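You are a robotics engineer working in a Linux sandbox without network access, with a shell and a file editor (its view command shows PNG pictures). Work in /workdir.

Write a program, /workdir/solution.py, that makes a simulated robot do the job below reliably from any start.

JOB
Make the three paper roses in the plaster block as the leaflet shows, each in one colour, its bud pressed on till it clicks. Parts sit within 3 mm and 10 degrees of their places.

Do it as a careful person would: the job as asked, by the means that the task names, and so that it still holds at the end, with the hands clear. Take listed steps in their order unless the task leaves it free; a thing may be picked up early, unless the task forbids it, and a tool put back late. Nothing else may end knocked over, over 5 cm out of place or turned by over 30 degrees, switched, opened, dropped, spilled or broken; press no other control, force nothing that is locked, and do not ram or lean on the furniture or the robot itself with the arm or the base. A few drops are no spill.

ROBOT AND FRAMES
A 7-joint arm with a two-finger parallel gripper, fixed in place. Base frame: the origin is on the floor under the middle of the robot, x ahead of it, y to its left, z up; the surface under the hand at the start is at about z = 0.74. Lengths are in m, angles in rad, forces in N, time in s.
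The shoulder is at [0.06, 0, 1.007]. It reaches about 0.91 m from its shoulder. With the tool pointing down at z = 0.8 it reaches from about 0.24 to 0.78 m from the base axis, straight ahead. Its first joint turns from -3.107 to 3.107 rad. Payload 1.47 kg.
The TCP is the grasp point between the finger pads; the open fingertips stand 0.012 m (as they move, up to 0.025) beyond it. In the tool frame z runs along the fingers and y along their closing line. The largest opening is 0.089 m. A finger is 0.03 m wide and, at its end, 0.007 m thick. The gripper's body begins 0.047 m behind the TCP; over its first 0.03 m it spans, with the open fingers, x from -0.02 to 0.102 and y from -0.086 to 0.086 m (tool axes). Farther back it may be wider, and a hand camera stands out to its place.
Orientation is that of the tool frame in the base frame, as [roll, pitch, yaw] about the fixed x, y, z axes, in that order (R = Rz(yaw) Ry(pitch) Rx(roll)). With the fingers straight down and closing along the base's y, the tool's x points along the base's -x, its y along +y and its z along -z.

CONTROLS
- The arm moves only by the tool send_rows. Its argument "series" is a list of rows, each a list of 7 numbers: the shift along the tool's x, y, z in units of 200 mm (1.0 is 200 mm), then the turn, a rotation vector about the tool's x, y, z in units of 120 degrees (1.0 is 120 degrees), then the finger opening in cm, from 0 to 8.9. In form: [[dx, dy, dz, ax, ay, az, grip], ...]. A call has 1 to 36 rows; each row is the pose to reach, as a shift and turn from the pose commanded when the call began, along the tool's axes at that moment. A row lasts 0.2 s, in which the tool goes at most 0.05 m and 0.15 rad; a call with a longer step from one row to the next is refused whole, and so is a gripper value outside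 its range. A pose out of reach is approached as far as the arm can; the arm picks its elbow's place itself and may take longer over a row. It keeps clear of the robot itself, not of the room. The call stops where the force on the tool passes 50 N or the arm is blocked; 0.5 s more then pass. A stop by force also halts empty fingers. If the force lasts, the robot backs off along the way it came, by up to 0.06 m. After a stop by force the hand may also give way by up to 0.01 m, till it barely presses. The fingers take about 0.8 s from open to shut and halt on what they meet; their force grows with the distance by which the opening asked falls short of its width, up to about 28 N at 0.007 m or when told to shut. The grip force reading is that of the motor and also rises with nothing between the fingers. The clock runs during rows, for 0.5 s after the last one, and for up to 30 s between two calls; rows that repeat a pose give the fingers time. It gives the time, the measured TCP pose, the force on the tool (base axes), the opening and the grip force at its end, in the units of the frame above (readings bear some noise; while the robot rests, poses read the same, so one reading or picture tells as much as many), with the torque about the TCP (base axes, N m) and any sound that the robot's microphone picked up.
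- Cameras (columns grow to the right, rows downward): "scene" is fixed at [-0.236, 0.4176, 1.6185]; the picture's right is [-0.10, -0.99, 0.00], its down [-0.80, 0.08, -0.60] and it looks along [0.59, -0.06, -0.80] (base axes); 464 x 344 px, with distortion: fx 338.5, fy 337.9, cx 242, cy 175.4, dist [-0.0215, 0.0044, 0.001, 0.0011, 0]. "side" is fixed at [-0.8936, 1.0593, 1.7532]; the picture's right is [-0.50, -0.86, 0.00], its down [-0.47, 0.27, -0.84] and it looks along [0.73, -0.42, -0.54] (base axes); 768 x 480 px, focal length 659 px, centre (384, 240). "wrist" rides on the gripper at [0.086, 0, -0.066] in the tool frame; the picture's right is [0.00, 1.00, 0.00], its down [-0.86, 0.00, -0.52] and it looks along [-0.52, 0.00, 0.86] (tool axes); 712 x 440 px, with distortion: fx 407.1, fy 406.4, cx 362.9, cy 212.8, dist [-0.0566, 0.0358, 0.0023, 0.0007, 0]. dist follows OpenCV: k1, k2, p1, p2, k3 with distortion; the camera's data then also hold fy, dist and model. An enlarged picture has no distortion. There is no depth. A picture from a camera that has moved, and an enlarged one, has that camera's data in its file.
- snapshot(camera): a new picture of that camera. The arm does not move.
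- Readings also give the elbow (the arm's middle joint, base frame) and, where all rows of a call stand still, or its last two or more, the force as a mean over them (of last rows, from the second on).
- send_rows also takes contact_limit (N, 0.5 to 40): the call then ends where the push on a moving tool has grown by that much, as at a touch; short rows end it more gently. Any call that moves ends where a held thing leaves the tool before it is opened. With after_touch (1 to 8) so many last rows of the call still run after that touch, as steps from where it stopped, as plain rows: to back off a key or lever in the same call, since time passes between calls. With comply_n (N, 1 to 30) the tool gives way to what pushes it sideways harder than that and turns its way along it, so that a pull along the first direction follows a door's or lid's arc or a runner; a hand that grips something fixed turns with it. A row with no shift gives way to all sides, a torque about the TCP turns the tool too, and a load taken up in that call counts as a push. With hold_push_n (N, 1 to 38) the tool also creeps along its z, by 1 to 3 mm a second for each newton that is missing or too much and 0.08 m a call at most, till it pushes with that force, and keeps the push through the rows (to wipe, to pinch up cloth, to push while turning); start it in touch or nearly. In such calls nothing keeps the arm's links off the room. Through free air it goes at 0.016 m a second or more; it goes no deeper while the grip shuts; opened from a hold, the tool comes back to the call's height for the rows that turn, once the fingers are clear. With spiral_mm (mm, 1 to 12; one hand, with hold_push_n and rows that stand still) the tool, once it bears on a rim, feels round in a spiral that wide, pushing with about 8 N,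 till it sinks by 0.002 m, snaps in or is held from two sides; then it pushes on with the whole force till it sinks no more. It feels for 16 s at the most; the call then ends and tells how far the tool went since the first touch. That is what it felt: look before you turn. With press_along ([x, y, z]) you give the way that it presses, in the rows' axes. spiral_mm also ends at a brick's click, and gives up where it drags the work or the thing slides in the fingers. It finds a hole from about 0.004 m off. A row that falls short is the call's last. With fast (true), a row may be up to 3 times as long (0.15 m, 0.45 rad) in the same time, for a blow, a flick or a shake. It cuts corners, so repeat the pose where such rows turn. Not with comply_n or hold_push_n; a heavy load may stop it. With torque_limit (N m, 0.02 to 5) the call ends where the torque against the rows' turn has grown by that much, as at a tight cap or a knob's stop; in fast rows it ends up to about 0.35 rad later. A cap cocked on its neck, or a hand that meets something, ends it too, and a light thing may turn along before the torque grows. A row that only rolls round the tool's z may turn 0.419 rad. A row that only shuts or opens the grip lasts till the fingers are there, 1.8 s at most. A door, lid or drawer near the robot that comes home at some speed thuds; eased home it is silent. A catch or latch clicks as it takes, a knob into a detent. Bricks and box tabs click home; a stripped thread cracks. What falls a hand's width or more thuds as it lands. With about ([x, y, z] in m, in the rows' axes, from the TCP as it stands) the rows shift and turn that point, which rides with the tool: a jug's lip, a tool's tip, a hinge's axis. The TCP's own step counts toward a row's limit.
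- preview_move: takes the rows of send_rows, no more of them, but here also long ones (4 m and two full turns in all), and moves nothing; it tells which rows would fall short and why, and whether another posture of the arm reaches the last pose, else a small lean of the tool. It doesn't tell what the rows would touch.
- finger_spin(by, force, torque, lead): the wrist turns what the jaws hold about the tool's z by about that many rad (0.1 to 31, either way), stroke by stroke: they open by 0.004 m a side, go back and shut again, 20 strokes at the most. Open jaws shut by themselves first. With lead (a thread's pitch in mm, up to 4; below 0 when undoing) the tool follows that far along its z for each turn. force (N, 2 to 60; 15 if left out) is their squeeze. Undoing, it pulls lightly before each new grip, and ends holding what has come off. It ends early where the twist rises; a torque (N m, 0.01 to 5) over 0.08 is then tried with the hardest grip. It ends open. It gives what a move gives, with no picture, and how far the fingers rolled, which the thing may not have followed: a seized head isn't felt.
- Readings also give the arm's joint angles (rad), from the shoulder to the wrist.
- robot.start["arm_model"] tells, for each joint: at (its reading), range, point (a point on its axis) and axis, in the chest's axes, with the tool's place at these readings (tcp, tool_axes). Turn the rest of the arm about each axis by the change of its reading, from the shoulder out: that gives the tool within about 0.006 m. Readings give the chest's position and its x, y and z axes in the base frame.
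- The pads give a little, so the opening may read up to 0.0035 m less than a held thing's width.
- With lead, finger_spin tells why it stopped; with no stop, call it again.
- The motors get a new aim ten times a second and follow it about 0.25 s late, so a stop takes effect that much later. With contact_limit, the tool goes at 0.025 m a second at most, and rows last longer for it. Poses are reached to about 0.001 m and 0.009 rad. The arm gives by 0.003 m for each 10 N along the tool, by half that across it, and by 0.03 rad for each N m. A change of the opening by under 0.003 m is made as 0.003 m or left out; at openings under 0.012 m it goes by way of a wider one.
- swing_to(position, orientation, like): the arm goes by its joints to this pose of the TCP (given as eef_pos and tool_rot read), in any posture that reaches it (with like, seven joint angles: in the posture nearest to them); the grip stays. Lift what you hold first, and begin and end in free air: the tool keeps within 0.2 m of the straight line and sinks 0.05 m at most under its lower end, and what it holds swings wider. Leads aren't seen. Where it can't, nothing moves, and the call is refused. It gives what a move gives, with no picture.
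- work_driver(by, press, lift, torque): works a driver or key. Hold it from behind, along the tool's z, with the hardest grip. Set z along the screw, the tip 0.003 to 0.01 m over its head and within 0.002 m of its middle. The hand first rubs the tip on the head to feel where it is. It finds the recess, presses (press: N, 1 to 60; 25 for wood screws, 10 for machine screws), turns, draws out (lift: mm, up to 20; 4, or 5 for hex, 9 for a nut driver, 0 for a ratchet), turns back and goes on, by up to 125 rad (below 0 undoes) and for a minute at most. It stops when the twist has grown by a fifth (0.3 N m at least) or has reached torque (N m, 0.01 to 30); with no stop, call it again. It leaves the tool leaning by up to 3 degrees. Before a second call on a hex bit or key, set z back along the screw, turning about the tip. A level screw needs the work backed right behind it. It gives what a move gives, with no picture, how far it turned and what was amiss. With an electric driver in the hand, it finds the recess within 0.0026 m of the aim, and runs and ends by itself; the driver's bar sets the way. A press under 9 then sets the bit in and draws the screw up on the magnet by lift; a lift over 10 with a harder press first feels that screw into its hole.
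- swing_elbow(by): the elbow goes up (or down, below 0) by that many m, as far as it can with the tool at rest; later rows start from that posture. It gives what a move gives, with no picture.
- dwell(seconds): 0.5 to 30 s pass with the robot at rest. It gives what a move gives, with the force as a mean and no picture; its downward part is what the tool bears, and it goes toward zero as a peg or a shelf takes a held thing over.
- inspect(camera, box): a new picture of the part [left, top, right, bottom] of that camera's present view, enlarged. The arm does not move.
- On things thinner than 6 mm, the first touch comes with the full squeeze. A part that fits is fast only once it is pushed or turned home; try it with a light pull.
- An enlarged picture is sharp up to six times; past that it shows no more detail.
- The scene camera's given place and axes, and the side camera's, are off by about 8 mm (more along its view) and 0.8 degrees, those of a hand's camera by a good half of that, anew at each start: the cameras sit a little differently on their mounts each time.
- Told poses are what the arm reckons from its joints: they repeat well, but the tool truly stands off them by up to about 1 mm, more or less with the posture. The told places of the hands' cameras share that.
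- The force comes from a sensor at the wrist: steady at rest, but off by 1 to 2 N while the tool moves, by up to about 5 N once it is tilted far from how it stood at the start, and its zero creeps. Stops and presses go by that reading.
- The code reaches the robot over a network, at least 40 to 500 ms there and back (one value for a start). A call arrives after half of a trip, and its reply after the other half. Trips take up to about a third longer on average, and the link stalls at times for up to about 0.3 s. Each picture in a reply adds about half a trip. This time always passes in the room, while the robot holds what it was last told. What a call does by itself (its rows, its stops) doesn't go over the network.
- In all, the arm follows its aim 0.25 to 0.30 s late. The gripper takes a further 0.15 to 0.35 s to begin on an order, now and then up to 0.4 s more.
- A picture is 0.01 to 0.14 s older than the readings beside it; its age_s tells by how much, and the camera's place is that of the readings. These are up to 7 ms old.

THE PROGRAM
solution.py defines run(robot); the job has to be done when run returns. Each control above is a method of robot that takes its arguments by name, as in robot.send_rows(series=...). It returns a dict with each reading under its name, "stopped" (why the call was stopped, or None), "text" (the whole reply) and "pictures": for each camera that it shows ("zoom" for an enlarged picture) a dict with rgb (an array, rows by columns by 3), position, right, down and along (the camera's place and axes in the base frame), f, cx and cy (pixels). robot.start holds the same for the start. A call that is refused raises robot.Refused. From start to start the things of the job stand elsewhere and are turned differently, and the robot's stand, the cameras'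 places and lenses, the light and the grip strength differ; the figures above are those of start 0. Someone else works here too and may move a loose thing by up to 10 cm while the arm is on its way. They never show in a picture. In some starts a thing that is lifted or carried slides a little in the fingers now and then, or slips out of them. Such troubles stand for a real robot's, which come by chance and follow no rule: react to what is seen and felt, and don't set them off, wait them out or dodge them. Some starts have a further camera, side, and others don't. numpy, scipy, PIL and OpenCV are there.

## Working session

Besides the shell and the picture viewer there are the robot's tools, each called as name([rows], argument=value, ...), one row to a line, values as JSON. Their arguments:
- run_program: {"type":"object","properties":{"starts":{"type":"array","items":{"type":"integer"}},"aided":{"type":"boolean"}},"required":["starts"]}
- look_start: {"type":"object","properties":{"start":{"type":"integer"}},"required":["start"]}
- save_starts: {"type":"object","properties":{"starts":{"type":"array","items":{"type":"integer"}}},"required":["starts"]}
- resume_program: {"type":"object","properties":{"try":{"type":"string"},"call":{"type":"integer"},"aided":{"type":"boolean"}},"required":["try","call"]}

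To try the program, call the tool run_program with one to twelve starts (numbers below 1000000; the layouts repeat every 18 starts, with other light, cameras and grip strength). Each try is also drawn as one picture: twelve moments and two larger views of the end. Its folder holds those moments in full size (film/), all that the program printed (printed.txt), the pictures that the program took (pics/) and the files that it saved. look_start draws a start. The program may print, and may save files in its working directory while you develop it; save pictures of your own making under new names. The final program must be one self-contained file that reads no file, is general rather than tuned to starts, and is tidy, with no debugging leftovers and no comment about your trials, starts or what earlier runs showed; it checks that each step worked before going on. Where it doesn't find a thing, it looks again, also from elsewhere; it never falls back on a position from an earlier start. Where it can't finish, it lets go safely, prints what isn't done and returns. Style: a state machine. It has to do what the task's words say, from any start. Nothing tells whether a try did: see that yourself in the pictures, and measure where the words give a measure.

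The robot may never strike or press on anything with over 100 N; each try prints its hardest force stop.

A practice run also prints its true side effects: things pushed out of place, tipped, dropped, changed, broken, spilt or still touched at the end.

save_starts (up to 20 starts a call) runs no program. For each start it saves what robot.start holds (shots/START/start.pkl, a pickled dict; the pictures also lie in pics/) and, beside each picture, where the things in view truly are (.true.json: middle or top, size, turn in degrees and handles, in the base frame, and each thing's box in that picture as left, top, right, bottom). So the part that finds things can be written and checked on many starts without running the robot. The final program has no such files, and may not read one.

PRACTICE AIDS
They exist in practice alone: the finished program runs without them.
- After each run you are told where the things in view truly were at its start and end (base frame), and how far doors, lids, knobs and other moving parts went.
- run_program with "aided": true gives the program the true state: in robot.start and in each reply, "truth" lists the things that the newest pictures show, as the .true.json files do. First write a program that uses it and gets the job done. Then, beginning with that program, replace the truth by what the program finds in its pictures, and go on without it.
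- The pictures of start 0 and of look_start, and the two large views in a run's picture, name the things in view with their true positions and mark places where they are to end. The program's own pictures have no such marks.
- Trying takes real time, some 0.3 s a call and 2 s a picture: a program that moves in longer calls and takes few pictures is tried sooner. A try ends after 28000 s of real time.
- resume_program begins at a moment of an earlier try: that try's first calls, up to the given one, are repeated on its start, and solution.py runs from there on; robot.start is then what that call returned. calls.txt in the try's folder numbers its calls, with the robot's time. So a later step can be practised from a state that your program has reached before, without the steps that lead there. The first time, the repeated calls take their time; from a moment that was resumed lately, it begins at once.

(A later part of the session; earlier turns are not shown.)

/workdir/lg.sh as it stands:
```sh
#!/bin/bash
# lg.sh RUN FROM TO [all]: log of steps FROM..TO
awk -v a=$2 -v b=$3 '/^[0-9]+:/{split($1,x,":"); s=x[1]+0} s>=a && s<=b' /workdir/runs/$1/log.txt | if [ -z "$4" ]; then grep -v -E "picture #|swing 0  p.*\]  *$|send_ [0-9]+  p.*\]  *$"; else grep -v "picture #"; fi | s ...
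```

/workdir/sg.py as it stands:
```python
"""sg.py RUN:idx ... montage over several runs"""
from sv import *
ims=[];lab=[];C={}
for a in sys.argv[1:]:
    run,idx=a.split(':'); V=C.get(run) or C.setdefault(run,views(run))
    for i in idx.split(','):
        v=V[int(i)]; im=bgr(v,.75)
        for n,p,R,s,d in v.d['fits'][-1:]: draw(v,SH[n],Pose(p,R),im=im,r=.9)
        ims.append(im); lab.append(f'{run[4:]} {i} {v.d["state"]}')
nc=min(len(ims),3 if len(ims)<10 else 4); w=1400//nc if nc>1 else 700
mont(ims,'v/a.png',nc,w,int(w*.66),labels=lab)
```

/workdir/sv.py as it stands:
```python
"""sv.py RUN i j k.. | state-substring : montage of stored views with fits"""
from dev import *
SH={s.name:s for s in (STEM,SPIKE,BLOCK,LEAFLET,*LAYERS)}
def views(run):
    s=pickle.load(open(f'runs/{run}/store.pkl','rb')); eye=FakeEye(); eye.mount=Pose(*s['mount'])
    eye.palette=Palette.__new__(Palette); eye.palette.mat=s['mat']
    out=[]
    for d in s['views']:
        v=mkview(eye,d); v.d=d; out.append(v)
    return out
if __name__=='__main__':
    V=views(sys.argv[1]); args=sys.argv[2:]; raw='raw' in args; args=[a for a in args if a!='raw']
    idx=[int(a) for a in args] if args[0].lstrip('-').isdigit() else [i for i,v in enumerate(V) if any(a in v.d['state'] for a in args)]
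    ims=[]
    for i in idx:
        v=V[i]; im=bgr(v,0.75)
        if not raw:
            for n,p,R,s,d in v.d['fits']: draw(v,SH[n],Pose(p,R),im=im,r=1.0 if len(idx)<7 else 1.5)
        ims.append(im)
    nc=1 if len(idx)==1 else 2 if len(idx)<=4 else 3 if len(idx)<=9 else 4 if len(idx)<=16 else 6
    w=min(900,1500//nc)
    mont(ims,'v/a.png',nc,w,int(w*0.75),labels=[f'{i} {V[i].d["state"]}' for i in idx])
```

```bash
cd /workdir && python3 sg.py 032_start32:40,41 032_start35:73,91,92,75; ./lg.sh 032_start35 1 2 | grep -E "spots" | cut -c1-170 | head -3;  ./lg.sh 032_start35 1 1 | grep -E "standing|^1:" | cut -c1-170
```

```text
 spots [(4, 527, 507, 30, 'S'), (4, 530, -250, 18, ''), (4, 334, 330, 17, ''), (4, 432, 418, 16, ''), (5, 366, 548, 21, ''), (5, 600, -252, 18, ''), (5, 372, 402, 11, '')
 spots [(4, 524, 326, 30, 'S'), (4, 334, 332, 17, ''), (4, 532, -250, 17, ''), (4, 432, 420, 16, ''), (5, 362, 544, 25, ''), (5, 600, -252, 19, ''), (5, 372, 402, 11, '')
 spots [(4, 526, 326, 30, 'S'), (4, 532, -250, 18, ''), (4, 432, 420, 18, ''), (4, 336, 332, 17, ''), (5, 362, 544, 25, ''), (5, 600, -252, 17, ''), (5, 372, 402, 12, '')
1:locate stem 1 call 79 t 120 real 213
 standing stem #[32, 31] sup 0.72 det 0.88 n 611 [529.14 506.48 746.01] tilt 0.1 spin -91.5 
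1:grasp stem 1 call 84 t 127 real 222
1:recover stem 1 call 92 t 142 real 239
1:survey stem 1 call 94 t 146 real 242
1:locate stem 1 call 127 t 177 real 308
 standing stem #[49, 50] sup 0.73 det 0.87 n 624 [529.29 506.7 745.75] tilt 2.0 spin -92.0 
1:grasp stem 1 call 132 t 197 real 328
1:align stem 1 call 140 t 210 real 345
1:align stem 1 call 140 t 210 real 345
1:insert stem 1 call 148 t 219 real 359
1:release stem 1 call 152 t 229 real 370
1:verify stem 1 call 154 t 232 real 373
```

View /workdir/v/a.png

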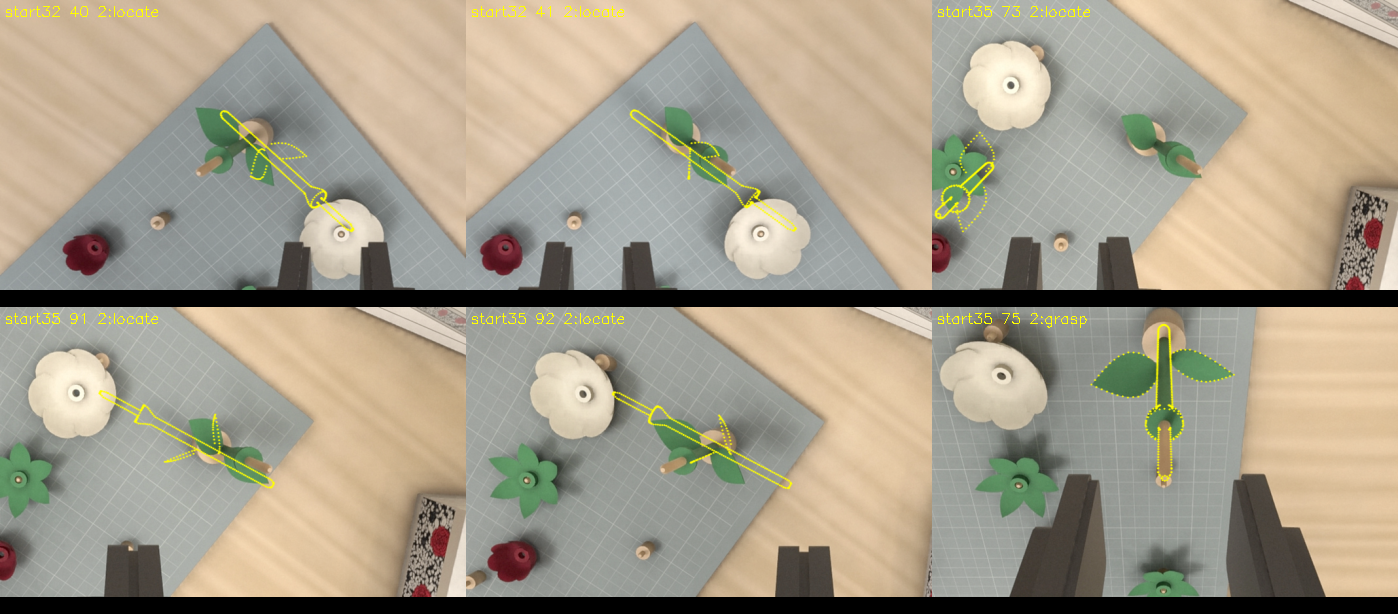

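```bash
cd /workdir && ls && wc -l src/*.py
```

```text
ba0.py
ba1.py
build.sh
ck.py
dev.py
dev_collect.py
dev_run.py
ed.py
fits.pkl
he2.npy
inj.py
kin.py
lg.sh
lib.py
lib_probe.py
log.txt
look.py
mk.sh
mont.py
off.py
pics
poses_C.npy
poses_L.npy
poses_M.npy
poses_S.npy
runs
sg.py
shape0.py
shape1.py
shape2.py
shape3.py
shape_C.npy
shape_L.npy
shape_M.npy
shape_S.npy
shots
sm.py
solution.py
src
start0
sv.py
t_bud.py
t_bud2.py
t_bud3.py
t_cal.py
t_col.py
t_fit.py
t_fit2.py
t_g.py
t_h.py
t_k.py
t_leaf.py
t_leaf2.py
t_mos.py
t_n.py
t_r.py
t_r2.py
t_s.py
t_show.py
t_st2.py
t_stem.py
t_sur.py
v
x1.py
   316 src/a_core.py
   187 src/a_eye.py
   174 src/b_shapes.py
    29 src/c_parts.py
   171 src/d_fit.py
   184 src/e_survey.py
   192 src/f_bench.py
   144 src/g_motion.py
   173 src/h_grasp.py
   527 src/i_job.py
  2097 total
```

```bash
cd /workdir && cat src/a_core.py src/a_eye.py
```

```text
"""Builds the three paper roses of the leaflet in the plaster block.

The program is a state machine (class Job). It maps the bench with the hand camera, calibrates that
camera on the block's holes, and then takes the leaflet's steps in order. For each part it fits an
edge model to close pictures, plans a free grasp, measures the part in the fingers and its target,
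lowers it under a force guard and looks at the result. Lengths are in mm, angles in rad.
"""
import itertools
import re
from collections import namedtuple
from contextlib import suppress
from functools import cached_property

import cv2
import numpy as np
from scipy.optimize import least_squares
from scipy.spatial.distance import cdist
from scipy.spatial.transform import Rotation

X, Y, Z = np.eye(3)
DEG = np.pi / 180


class Setback(Exception):
    """A step did not go as planned."""


class Slip(Setback):
    """The part is gone from the fingers, or sits in them in an unknown way."""


# ---------------------------------------------------------------- geometry

def unit(v):
    v = np.asarray(v, float)
    return v / np.maximum(np.linalg.norm(v, axis=-1, keepdims=True), 1e-12)


def turn(vector):
    """Rotation matrix of a rotation vector."""
    return cv2.Rodrigues(np.asarray(vector, float))[0]


def turn_vector(R):
    return Rotation.from_matrix(R).as_rotvec()


def heading(angle):
    return np.array([np.cos(angle), np.sin(angle), 0.0])


def compass(count):
    """So many level directions, evenly spread."""
    return np.array([heading(2 * np.pi * k / count) for k in range(count)])


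def wrap(angle, period=2 * np.pi):
    return (angle + period / 2) % period - period / 2


def lean(axis):
    """The smallest rotation that takes z to this axis."""
    axis = unit(axis)
    side = np.cross(Z, axis)
    return turn((unit(side) if side.any() else X) * np.arccos(np.clip(axis[2], -1, 1)))


class Pose:
    """A rigid placement: position p and axes R."""

    def __init__(self, p, R=np.eye(3)):
        self.p, self.R = np.array(p, float), np.array(R, float)

    def __mul__(self, other):
        return Pose(self.p + self.R @ other.p, self.R @ other.R)

    def __call__(self, points):
        return np.asarray(points, float) @ self.R.T + self.p

    def inverse(self):
        return Pose(-self.p @ self.R, self.R.T)

    def local(self, points):
        return (np.asarray(points, float) - self.p) @ self.R

    def shifted(self, by):
        return Pose(self.p + by, self.R)

    def toward(self, other, share):
        return Pose(self.p + share * (other.p - self.p), self.R @ turn(share * turn_vector(self.R.T @ other.R)))

    def distance(self, other):
        return np.linalg.norm(other.p - self.p)

    def angle(self, other):
        return np.arccos(np.clip((np.trace(self.R.T @ other.R) - 1) / 2, -1, 1))

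    @property
    def axis(self):
        return self.R[:, 2]

    @property
    def tilt(self):
        return np.arccos(np.clip(self.R[2, 2], -1, 1))

    @property
    def spin(self):
        """Turn about the own axis, counted from the frame that has only been leaned."""
        x = lean(self.axis).T @ self.R[:, 0]
        return np.arctan2(x[1], x[0])


def hand_axes(camera_side, pitch=0.0):
    """Tool pointing down with its camera toward a heading; pitch swings the fingers that way too."""
    x = heading(camera_side)
    return np.column_stack([x, np.cross(-Z, x), -Z]) @ turn(Y * pitch)


# ---------------------------------------------------------------- the arm

OPEN = 88.0


def finger_reach(opening):
    """How far the fingertips stand beyond the TCP; the linkage draws them back as they open."""
    return np.sqrt(55.0 ** 2 - ((opening - 19.0) / 2) ** 2) - 29.7


def finger_boxes(opening):
    """The fingers and their linkage as boxes in the tool frame: [box, axis, (low, high)]."""
    half, tip = opening / 2, finger_reach(opening)
    boxes = np.array([((-15, 15), (half, half + 7), (tip - 16, tip)),
                      ((-15, 15), (half, half + 17), (tip - 50, tip - 15)),
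                      ((-16, 16), (half, half + 42), (tip - 75, tip - 31))])
    return np.r_[boxes, np.sort(boxes * [[1], [-1], [1]])]


BODY_BOXES = np.array([((-22, 22), (-45, 45), (-80, -47)), ((-40, 40), (-45, 45), (-150, -70)),
                       ((-68, -35), (-28, 28), (-150, -80)), ((62, 114), (-24, 24), (-110, -47)),
                       ((30, 90), (-10, 10), (-150, -70)), ((-50, 50), (-50, 50), (-310, -140))], float)


def corners(boxes):
    return boxes[:, np.arange(3), list(itertools.product((0, 1), repeat=3))]


def box_distance(points, boxes):
    """Signed distance of each point from the nearest box."""
    middle, half = np.float32([boxes.mean(axis=2).T, np.ptp(boxes, axis=2).T / 2])[..., None]
    beyond = abs(np.ascontiguousarray(points.T, np.float32)[:, None] - middle) - half
    return np.min(np.sqrt(np.sum(np.maximum(beyond, 0) ** 2, axis=0)) + np.minimum(beyond.max(axis=0), 0), axis=0)


class Kinematics:
    """Forward and inverse kinematics from the robot's own arm model."""

    def __init__(self, start):
        model = start["arm_model"]
        chest = Pose(np.array(start["chest position"]) * 1000, np.array(start["chest axes"]).T)
        self.rest = np.array(model["at"])
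        self.low, self.high = np.array(model["range"]).T
        self.low[5] = -1.05  # bent further this way, the hand comes too near the forearm
        self.points = chest(np.array(model["point"]) * 1000)
        self.axes = unit(np.array(model["axis"]) @ chest.R.T)
        axes = Rotation.from_matrix(chest.R @ np.array(model["tool_axes"]).T).as_matrix()
        self.tool = Pose(chest(np.array(model["tcp"]) * 1000), axes)
        self.shoulder = self.points[1]

    def forward(self, q):
        """Tool pose, and a point and the direction of each joint's axis."""
        R, p = np.eye(3), np.zeros(3)
        points, axes = np.empty((7, 3)), np.empty((7, 3))
        for i in range(7):
            points[i], axes[i] = R @ self.points[i] + p, R @ self.axes[i]
            R = R @ turn(self.axes[i] * (q[i] - self.rest[i]))
            p = points[i] - R @ self.points[i]
        return Pose(p, R) * self.tool, points, axes

    def azimuth(self, p):
        return np.arctan2(p[1] - self.shoulder[1], p[0] - self.shoulder[0])

    def radius(self, p):
        return np.hypot(*(p - self.shoulder)[:2])

    def solve(self, goal, seed, spare=0.0):
        """Joint angles near the seed that reach the goal, if asked with room to spare; else None."""
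        q, damping = np.array(seed, float), np.diag([40, 40, 1e9 if spare else 400, 40, 40, 40, 40])
        for _ in range(30):
            tool, points, axes = self.forward(q)
            miss = np.r_[goal.p - tool.p, 300 * turn_vector(goal.R @ tool.R.T)]
            if np.linalg.norm(miss) < 0.3:
                stretch = np.linalg.norm(points[5] - self.shoulder)
                roomy = np.all((q > self.low + 0.15 * spare) & (q < self.high - 0.15 * spare))
                return q if roomy and 215 + 25 * spare < stretch < 646 - 8 * spare else None
            J = np.vstack([np.cross(axes, tool.p - points).T, 300 * axes.T])
            step = np.linalg.solve(J.T @ J + damping, J.T @ miss)
            q += step * min(1.0, 0.5 / abs(step).max())
        return None

    def postures(self, goal):
        """The elbow-up postures that reach the goal, the least twisted one first."""
        found = []
        for side in (1, -1):
            wrist = goal.p - 246 * goal.axis
            out = heading(self.azimuth(wrist))
            forearm = unit(out - 0.5 * Z)
            across = unit(forearm - (forearm @ goal.axis) * goal.axis) * side
            wrist = wrist - 76 * across
            if np.linalg.norm(wrist - self.shoulder) > 680:
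                continue
            normal = np.cross(Z, out)
            bend_axis = unit(np.cross(forearm, goal.axis)) * side
            q5 = np.arctan2(np.cross(normal, bend_axis) @ forearm, normal @ bend_axis)
            q6 = side * np.arccos(np.clip(forearm @ goal.axis, -1, 1))
            q7 = np.arctan2(-across @ goal.R[:, 1], across @ goal.R[:, 0])
            stretch = np.clip(np.linalg.norm(wrist - self.shoulder), 200, 640)
            bend = np.pi - np.arccos((298 ** 2 + 351 ** 2 - stretch ** 2) / (2 * 298 * 351)) + 0.4
            q = self.solve(goal, [self.azimuth(wrist), 1.4 - 0.65 * bend, 0, bend, q5, q6, q7], spare=1.0)
            if q is not None and q[3] > 0.6 and abs(q[4]) < 2.3:
                found.append(q)
        return sorted(found, key=lambda q: abs(q[4]))


class Arm:
    """Sends motions and keeps track of the pose that the robot was last told."""

    def __init__(self, robot):
        self.robot = robot
        self.kin = Kinematics(robot.start)
        self.reply = robot.start
        self.aim = self.pose
        self.grip = min(self.opening, OPEN)
        self.clicked = False

    @property
    def pose(self):
        axes = Rotation.from_euler("xyz", self.reply["tool_rot"]).as_matrix()
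        return Pose(np.array(self.reply["eef_pos"]) * 1000, axes)

    @property
    def joints(self):
        return np.array(self.reply["joint angles"])

    @property
    def opening(self):
        return self.reply["grip_width"] * 1000

    @property
    def pinches(self):
        """Whether something keeps the fingers from the opening asked."""
        return self.opening > self.grip + 1.5

    @property
    def force(self):
        return np.array(self.reply["ft_force"])

    def move(self, goal, step=35.0, rest=0):
        """Straight move through free air, in steps of so many mm per row. True if it got there."""
        return self.follow([(goal, step)], rest)

    def follow(self, legs, rest=0):
        """Straight moves, each given by its goal and step, in one call."""
        self._send(legs, rest)
        return not (self._resync() or self.reply["stopped"])

    def feel(self, goal, step, limit):
        """Straight move that ends where the push has grown by the limit (N). True if it ran to its end."""
        self._send([(goal, step)], 0, contact_limit=limit)
        return not self.reply["stopped"]

    def _send(self, legs, rest, **guard):
        poses = [self.aim]
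        for goal, step in legs:
            start = poses[-1]
            count = int(np.clip(np.ceil(max(start.distance(goal) / step, start.angle(goal) / 0.12)), 1, 36 - rest))
            poses += [start.toward(goal, k / count) for k in range(1, count + 1)]
        rows = [[*self.aim.local(pose.p) / 200, *turn_vector(self.aim.R.T @ pose.R) / (120 * DEG), self.grip / 10]
                for pose in poses[1:] + poses[-1:] * rest]
        self.reply = self.robot.send_rows(series=[[float(v) for v in row] for row in rows], **guard)
        self.clicked |= bool(re.search("heard.*(snap|click)", self.reply["text"]))
        start, self.aim = self.aim, poses[-1]
        if self.reply["stopped"]:
            way = self.aim.p - start.p
            self.aim = start.toward(self.aim, np.clip((self.pose.p - start.p) @ way / max(way @ way, 1e-6), 0, 1))

    def swing(self, goal, joints):
        """Move by the joints to a pose in a chosen posture. False if the robot finds no way."""
        angles = Rotation.from_matrix(goal.R).as_euler("xyz")
        try:
            self.reply = self.robot.swing_to(position=(goal.p / 1000).tolist(), orientation=angles.tolist(),
                                             like=[float(v) for v in joints])
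        except self.robot.Refused:
            return False
        self.aim = goal
        self._resync()
        if self.reply["stopped"]:
            raise Setback(self.reply["stopped"])
        return True

        self.grip = float(np.clip(opening, 0, OPEN))
        self._send([(self.aim, 1)], 1)

    def pinch(self, width):
        """Shuts the fingers on a thing of about this width, asking only a few mm less than they find."""
        self.set_grip(width - 4.5)
        while self.opening < self.grip + 2.8 and self.grip > max(0.0, width - 9):
            self.set_grip(self.grip - 3.2)

    def _resync(self):
        """Adopts the measured pose where the arm has clearly not followed its aim."""
        pose = self.pose
        missed = pose.distance(self.aim) > 3 or pose.angle(self.aim) > 0.03
        if missed:
            self.aim = pose
        return missed
# ---------------------------------------------------------------- the hand camera

CAMERA = Pose([86.3, 0, -65.9], np.column_stack([Y, unit([-0.856, 0, -0.517]), unit([-0.517, 0, 0.856])]))
NADIR = np.arctan2(0.517, 0.856)
HIDDEN, DARK, MAT, WOOD, GREEN, RED, CREAM, PINK, PLASTER = range(9)
COLOURS = GREEN, RED, CREAM, PINK


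def chroma(rgb):
    """Warmth (red over blue) and tint (magenta over green) of each pixel, and its red level."""
    smooth = cv2.GaussianBlur(rgb.astype(np.float32), (0, 0), 1.0)
    r, g, b = np.moveaxis(np.log(smooth + 8), -1, 0)
    return r - b, (r + b) / 2 - g, smooth[..., 0]


class Palette:
    """Names colours. The cutting mats, on which the green parts stand, give the white balance."""

    def __init__(self, views):
        samples = []
        for view in views:
            warmth, tint, level = chroma(view.rgb)
            green = cv2.morphologyEx(np.uint8((tint < -0.28) & (level > 15)), cv2.MORPH_OPEN, np.ones((5, 5)))
            gap = cv2.distanceTransform(1 - green, cv2.DIST_L2, 3)
            near = (gap > 6) & (gap < 25) & (level > 50) & (abs(tint) < 0.2)
            samples.append(np.column_stack([warmth[near], tint[near]]))
        samples = np.concatenate(samples)
        self.known = len(samples) > 200
        self.mat = np.zeros(2)
        if self.known:
            coolest = np.percentile(samples[:, 0], 20)
            self.mat = np.median(samples[abs(samples[:, 0] - coolest) < 0.04], axis=0)

    def classify(self, rgb):
        """Class of each pixel. CREAM takes in white plaster and paper as well."""
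        warmth, tint, level = chroma(rgb)
        warmth, tint = warmth - self.mat[0], tint - self.mat[1]
        wood = warmth + tint > np.interp(level, [110, 160, 215, 245], [0.35, 0.32, 0.28, 0.25])
        pale = warmth > np.interp(level, [60, 110, 150, 210, 230], [0.22, 0.10, 0.06, 0.05, -1])
        red = (tint > 0.42) & (warmth + tint > 1.15)
        pink = tint > np.interp(level, [25, 32, 55, 65], [1, 0.28, 0.25, 0.17])
        return np.select([tint < -0.2, red, pink, level < 45, wood, pale & (tint < 0.09)],
                         [GREEN, RED, PINK, DARK, WOOD, CREAM], MAT)

    def is_white(self, rgb):
        """Which pixels are whiter than the cream paper."""
        warmth, tint, _ = chroma(rgb)
        return (warmth - self.mat[0] < 0.17) & (tint - self.mat[1] > -0.2)


class View:
    """An undistorted picture of the hand camera with the tool pose that it was taken from."""

    def __init__(self, eye, picture, tcp, screens):
        self.eye, self.screens, self.masks = eye, screens, {}
        self.f = picture["f"]
        self.centre = np.array([picture["cx"], picture["cy"]], float)
        self.rgb = picture["rgb"]
        self.size = np.array(self.rgb.shape[1::-1])
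        if "dist" in picture:
            lens = np.array([[self.f, 0, picture["cx"]], [0, picture["fy"], picture["cy"]], [0, 0, 1]])
            ideal = lens.copy()
            ideal[1, 1] = self.f
            maps = cv2.initUndistortRectifyMap(lens, np.array(picture["dist"], float), None, ideal,
                                               tuple(self.size), cv2.CV_32FC1)
            self.rgb = cv2.remap(self.rgb, *maps, cv2.INTER_CUBIC, borderMode=cv2.BORDER_REPLICATE)
        axes = np.column_stack([picture["right"], picture["down"], picture["along"]])
        self.tool = Pose(tcp, Rotation.from_matrix(axes @ CAMERA.R.T).as_matrix())

    @property
    def camera(self):
        return self.tool * self.eye.mount

    def project(self, points, camera=None):
        d = (camera or self.camera).local(points)
        return self.centre + self.f * d[..., :2] / np.maximum(d[..., 2:], 1.0)

    def rays(self, pixels):
        d = (np.asarray(pixels, float) - self.centre) / self.f
        return unit(np.concatenate([d, np.ones_like(d[..., :1])], -1) @ self.camera.R.T)

    def on_plane(self, pixels, height):
        rays, eye = self.rays(pixels), self.camera.p
        return eye + rays * (height - eye[2]) / np.minimum(rays[..., 2:], -1e-3)

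    def scale(self, point):
        """Pixels per mm at this point."""
        return self.f / max(self.camera.local(point)[2], 1.0)

    def contains(self, pixels, margin=0):
        return np.all((pixels >= margin) & (pixels <= self.size - 1 - margin), axis=-1)

    def sample(self, image, pixels, outside=0):
        """Nearest values of an image of this view."""
        index = np.clip(np.rint(pixels), 0, self.size - 1).astype(int)
        return np.where(self.contains(pixels), image[index[..., 1], index[..., 0]], outside)

    @cached_property
    def smooth(self):
        return cv2.GaussianBlur(self.rgb.astype(np.float32), (0, 0), 0.9)

    @cached_property
    def grain(self):
        """The usual change of colour over two pixels where there is no edge."""
        return np.median(np.linalg.norm(self.smooth[::3, 2::3] - self.smooth[::3, :-2:3], axis=2))

    def outline_mask(self, bodies):
        """Mask of convex bodies, each given by points."""
        mask = np.zeros(self.rgb.shape[:2], np.uint8)
        for body in bodies:
            cv2.fillConvexPoly(mask, cv2.convexHull(np.int32(np.clip(self.project(body), -1e4, 1e4))), 1)
        return mask > 0

    @cached_property
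    def covered(self):
        """Mask of the pixels that the hand and its load hide."""
        return self.outline_mask(self.tool(body) for body in self.screens)

    @cached_property
    def classes(self):
        return np.where(self.covered, HIDDEN, self.eye.palette.classify(self.rgb)).astype(np.uint8)

    def forget(self):
        """Drops the masks, which depend on the camera's mount."""
        self.masks = {}
        for name in ("covered", "classes"):
            vars(self).pop(name, None)

    def behind(self, bodies):
        """This view, for things that lie behind these convex bodies."""
        self.screens += [self.tool.local(body) for body in bodies]
        self.forget()
        return self

    def near(self, colour):
        """Mask of the pixels of a colour and their neighbours."""
        if colour not in self.masks:
            mask = cv2.morphologyEx(np.uint8(self.classes == colour), cv2.MORPH_OPEN, np.ones((3, 3)))
            self.masks[colour] = cv2.dilate(mask, np.ones((9, 9))) > 0
        return self.masks[colour]


class Eye:
    """Takes pictures with the hand camera and holds its calibration."""

    def __init__(self, arm):
        self.arm = arm
        self.mount = CAMERA
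        self.palette = None
        self.lens = arm.robot.start["pictures"].get("wrist") or self._snapshot()
        self.size = np.array(self.lens["rgb"].shape[1::-1])

    def _snapshot(self):
        return self.arm.robot.snapshot(camera="wrist")["pictures"]["wrist"]

    def _screens(self, load):
        """Convex bodies in the tool frame that block the view: the fingers and what they carry."""
        bodies = list(corners(finger_boxes(self.arm.opening + 1) + [-1, 1]))
        return bodies if load is None else bodies + [load]

    def _pixels(self, points):
        d = self.mount.local(points)
        return [self.lens["cx"], self.lens["cy"]] + self.lens["f"] * d[..., :2] / np.maximum(d[..., 2:], 10)

    def wide(self):
        return View(self, self._snapshot(), self.arm.pose.p, self._screens(None))

    def close(self, centre, radius, load=None):
        """Enlarged picture of a ball round a point."""
        point = self.arm.pose.local(centre)
        half = np.clip(self.lens["f"] * radius / max(self.mount.local(point)[2], 40), 36, self.size[1] / 2 - 1)
        half = np.array([max(half, 59), half])
        middle = np.clip(self._pixels(point), half, self.size - half)
        reply = self.arm.robot.inspect(camera="wrist", box=[int(v) for v in np.r_[middle - half, middle + half]])
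        return View(self, reply["pictures"]["zoom"], self.arm.pose.p, self._screens(load))

    def sees(self, tool, centre, radius, load=None):
        """Whether a ball would be in free view from a tool pose."""
        point = tool.local(centre)
        pixel, margin = self._pixels(point), self.lens["f"] * radius / max(self.mount.local(point)[2], 10)
        hulls = [cv2.convexHull(np.float32(self._pixels(body))) for body in self._screens(load)]
        return (np.all((pixel > margin + 10) & (pixel < self.size - margin - 10))
                and all(cv2.pointPolygonTest(hull, pixel.tolist(), True) < -margin for hull in hulls))

    def facing(self, point, axes, distance, offset=(0.0, 0.0)):
        """Tool pose from which the point is seen at this depth, offset (mm) right and down."""
        return Pose(point - axes @ self.mount([*offset, distance]), axes)
```

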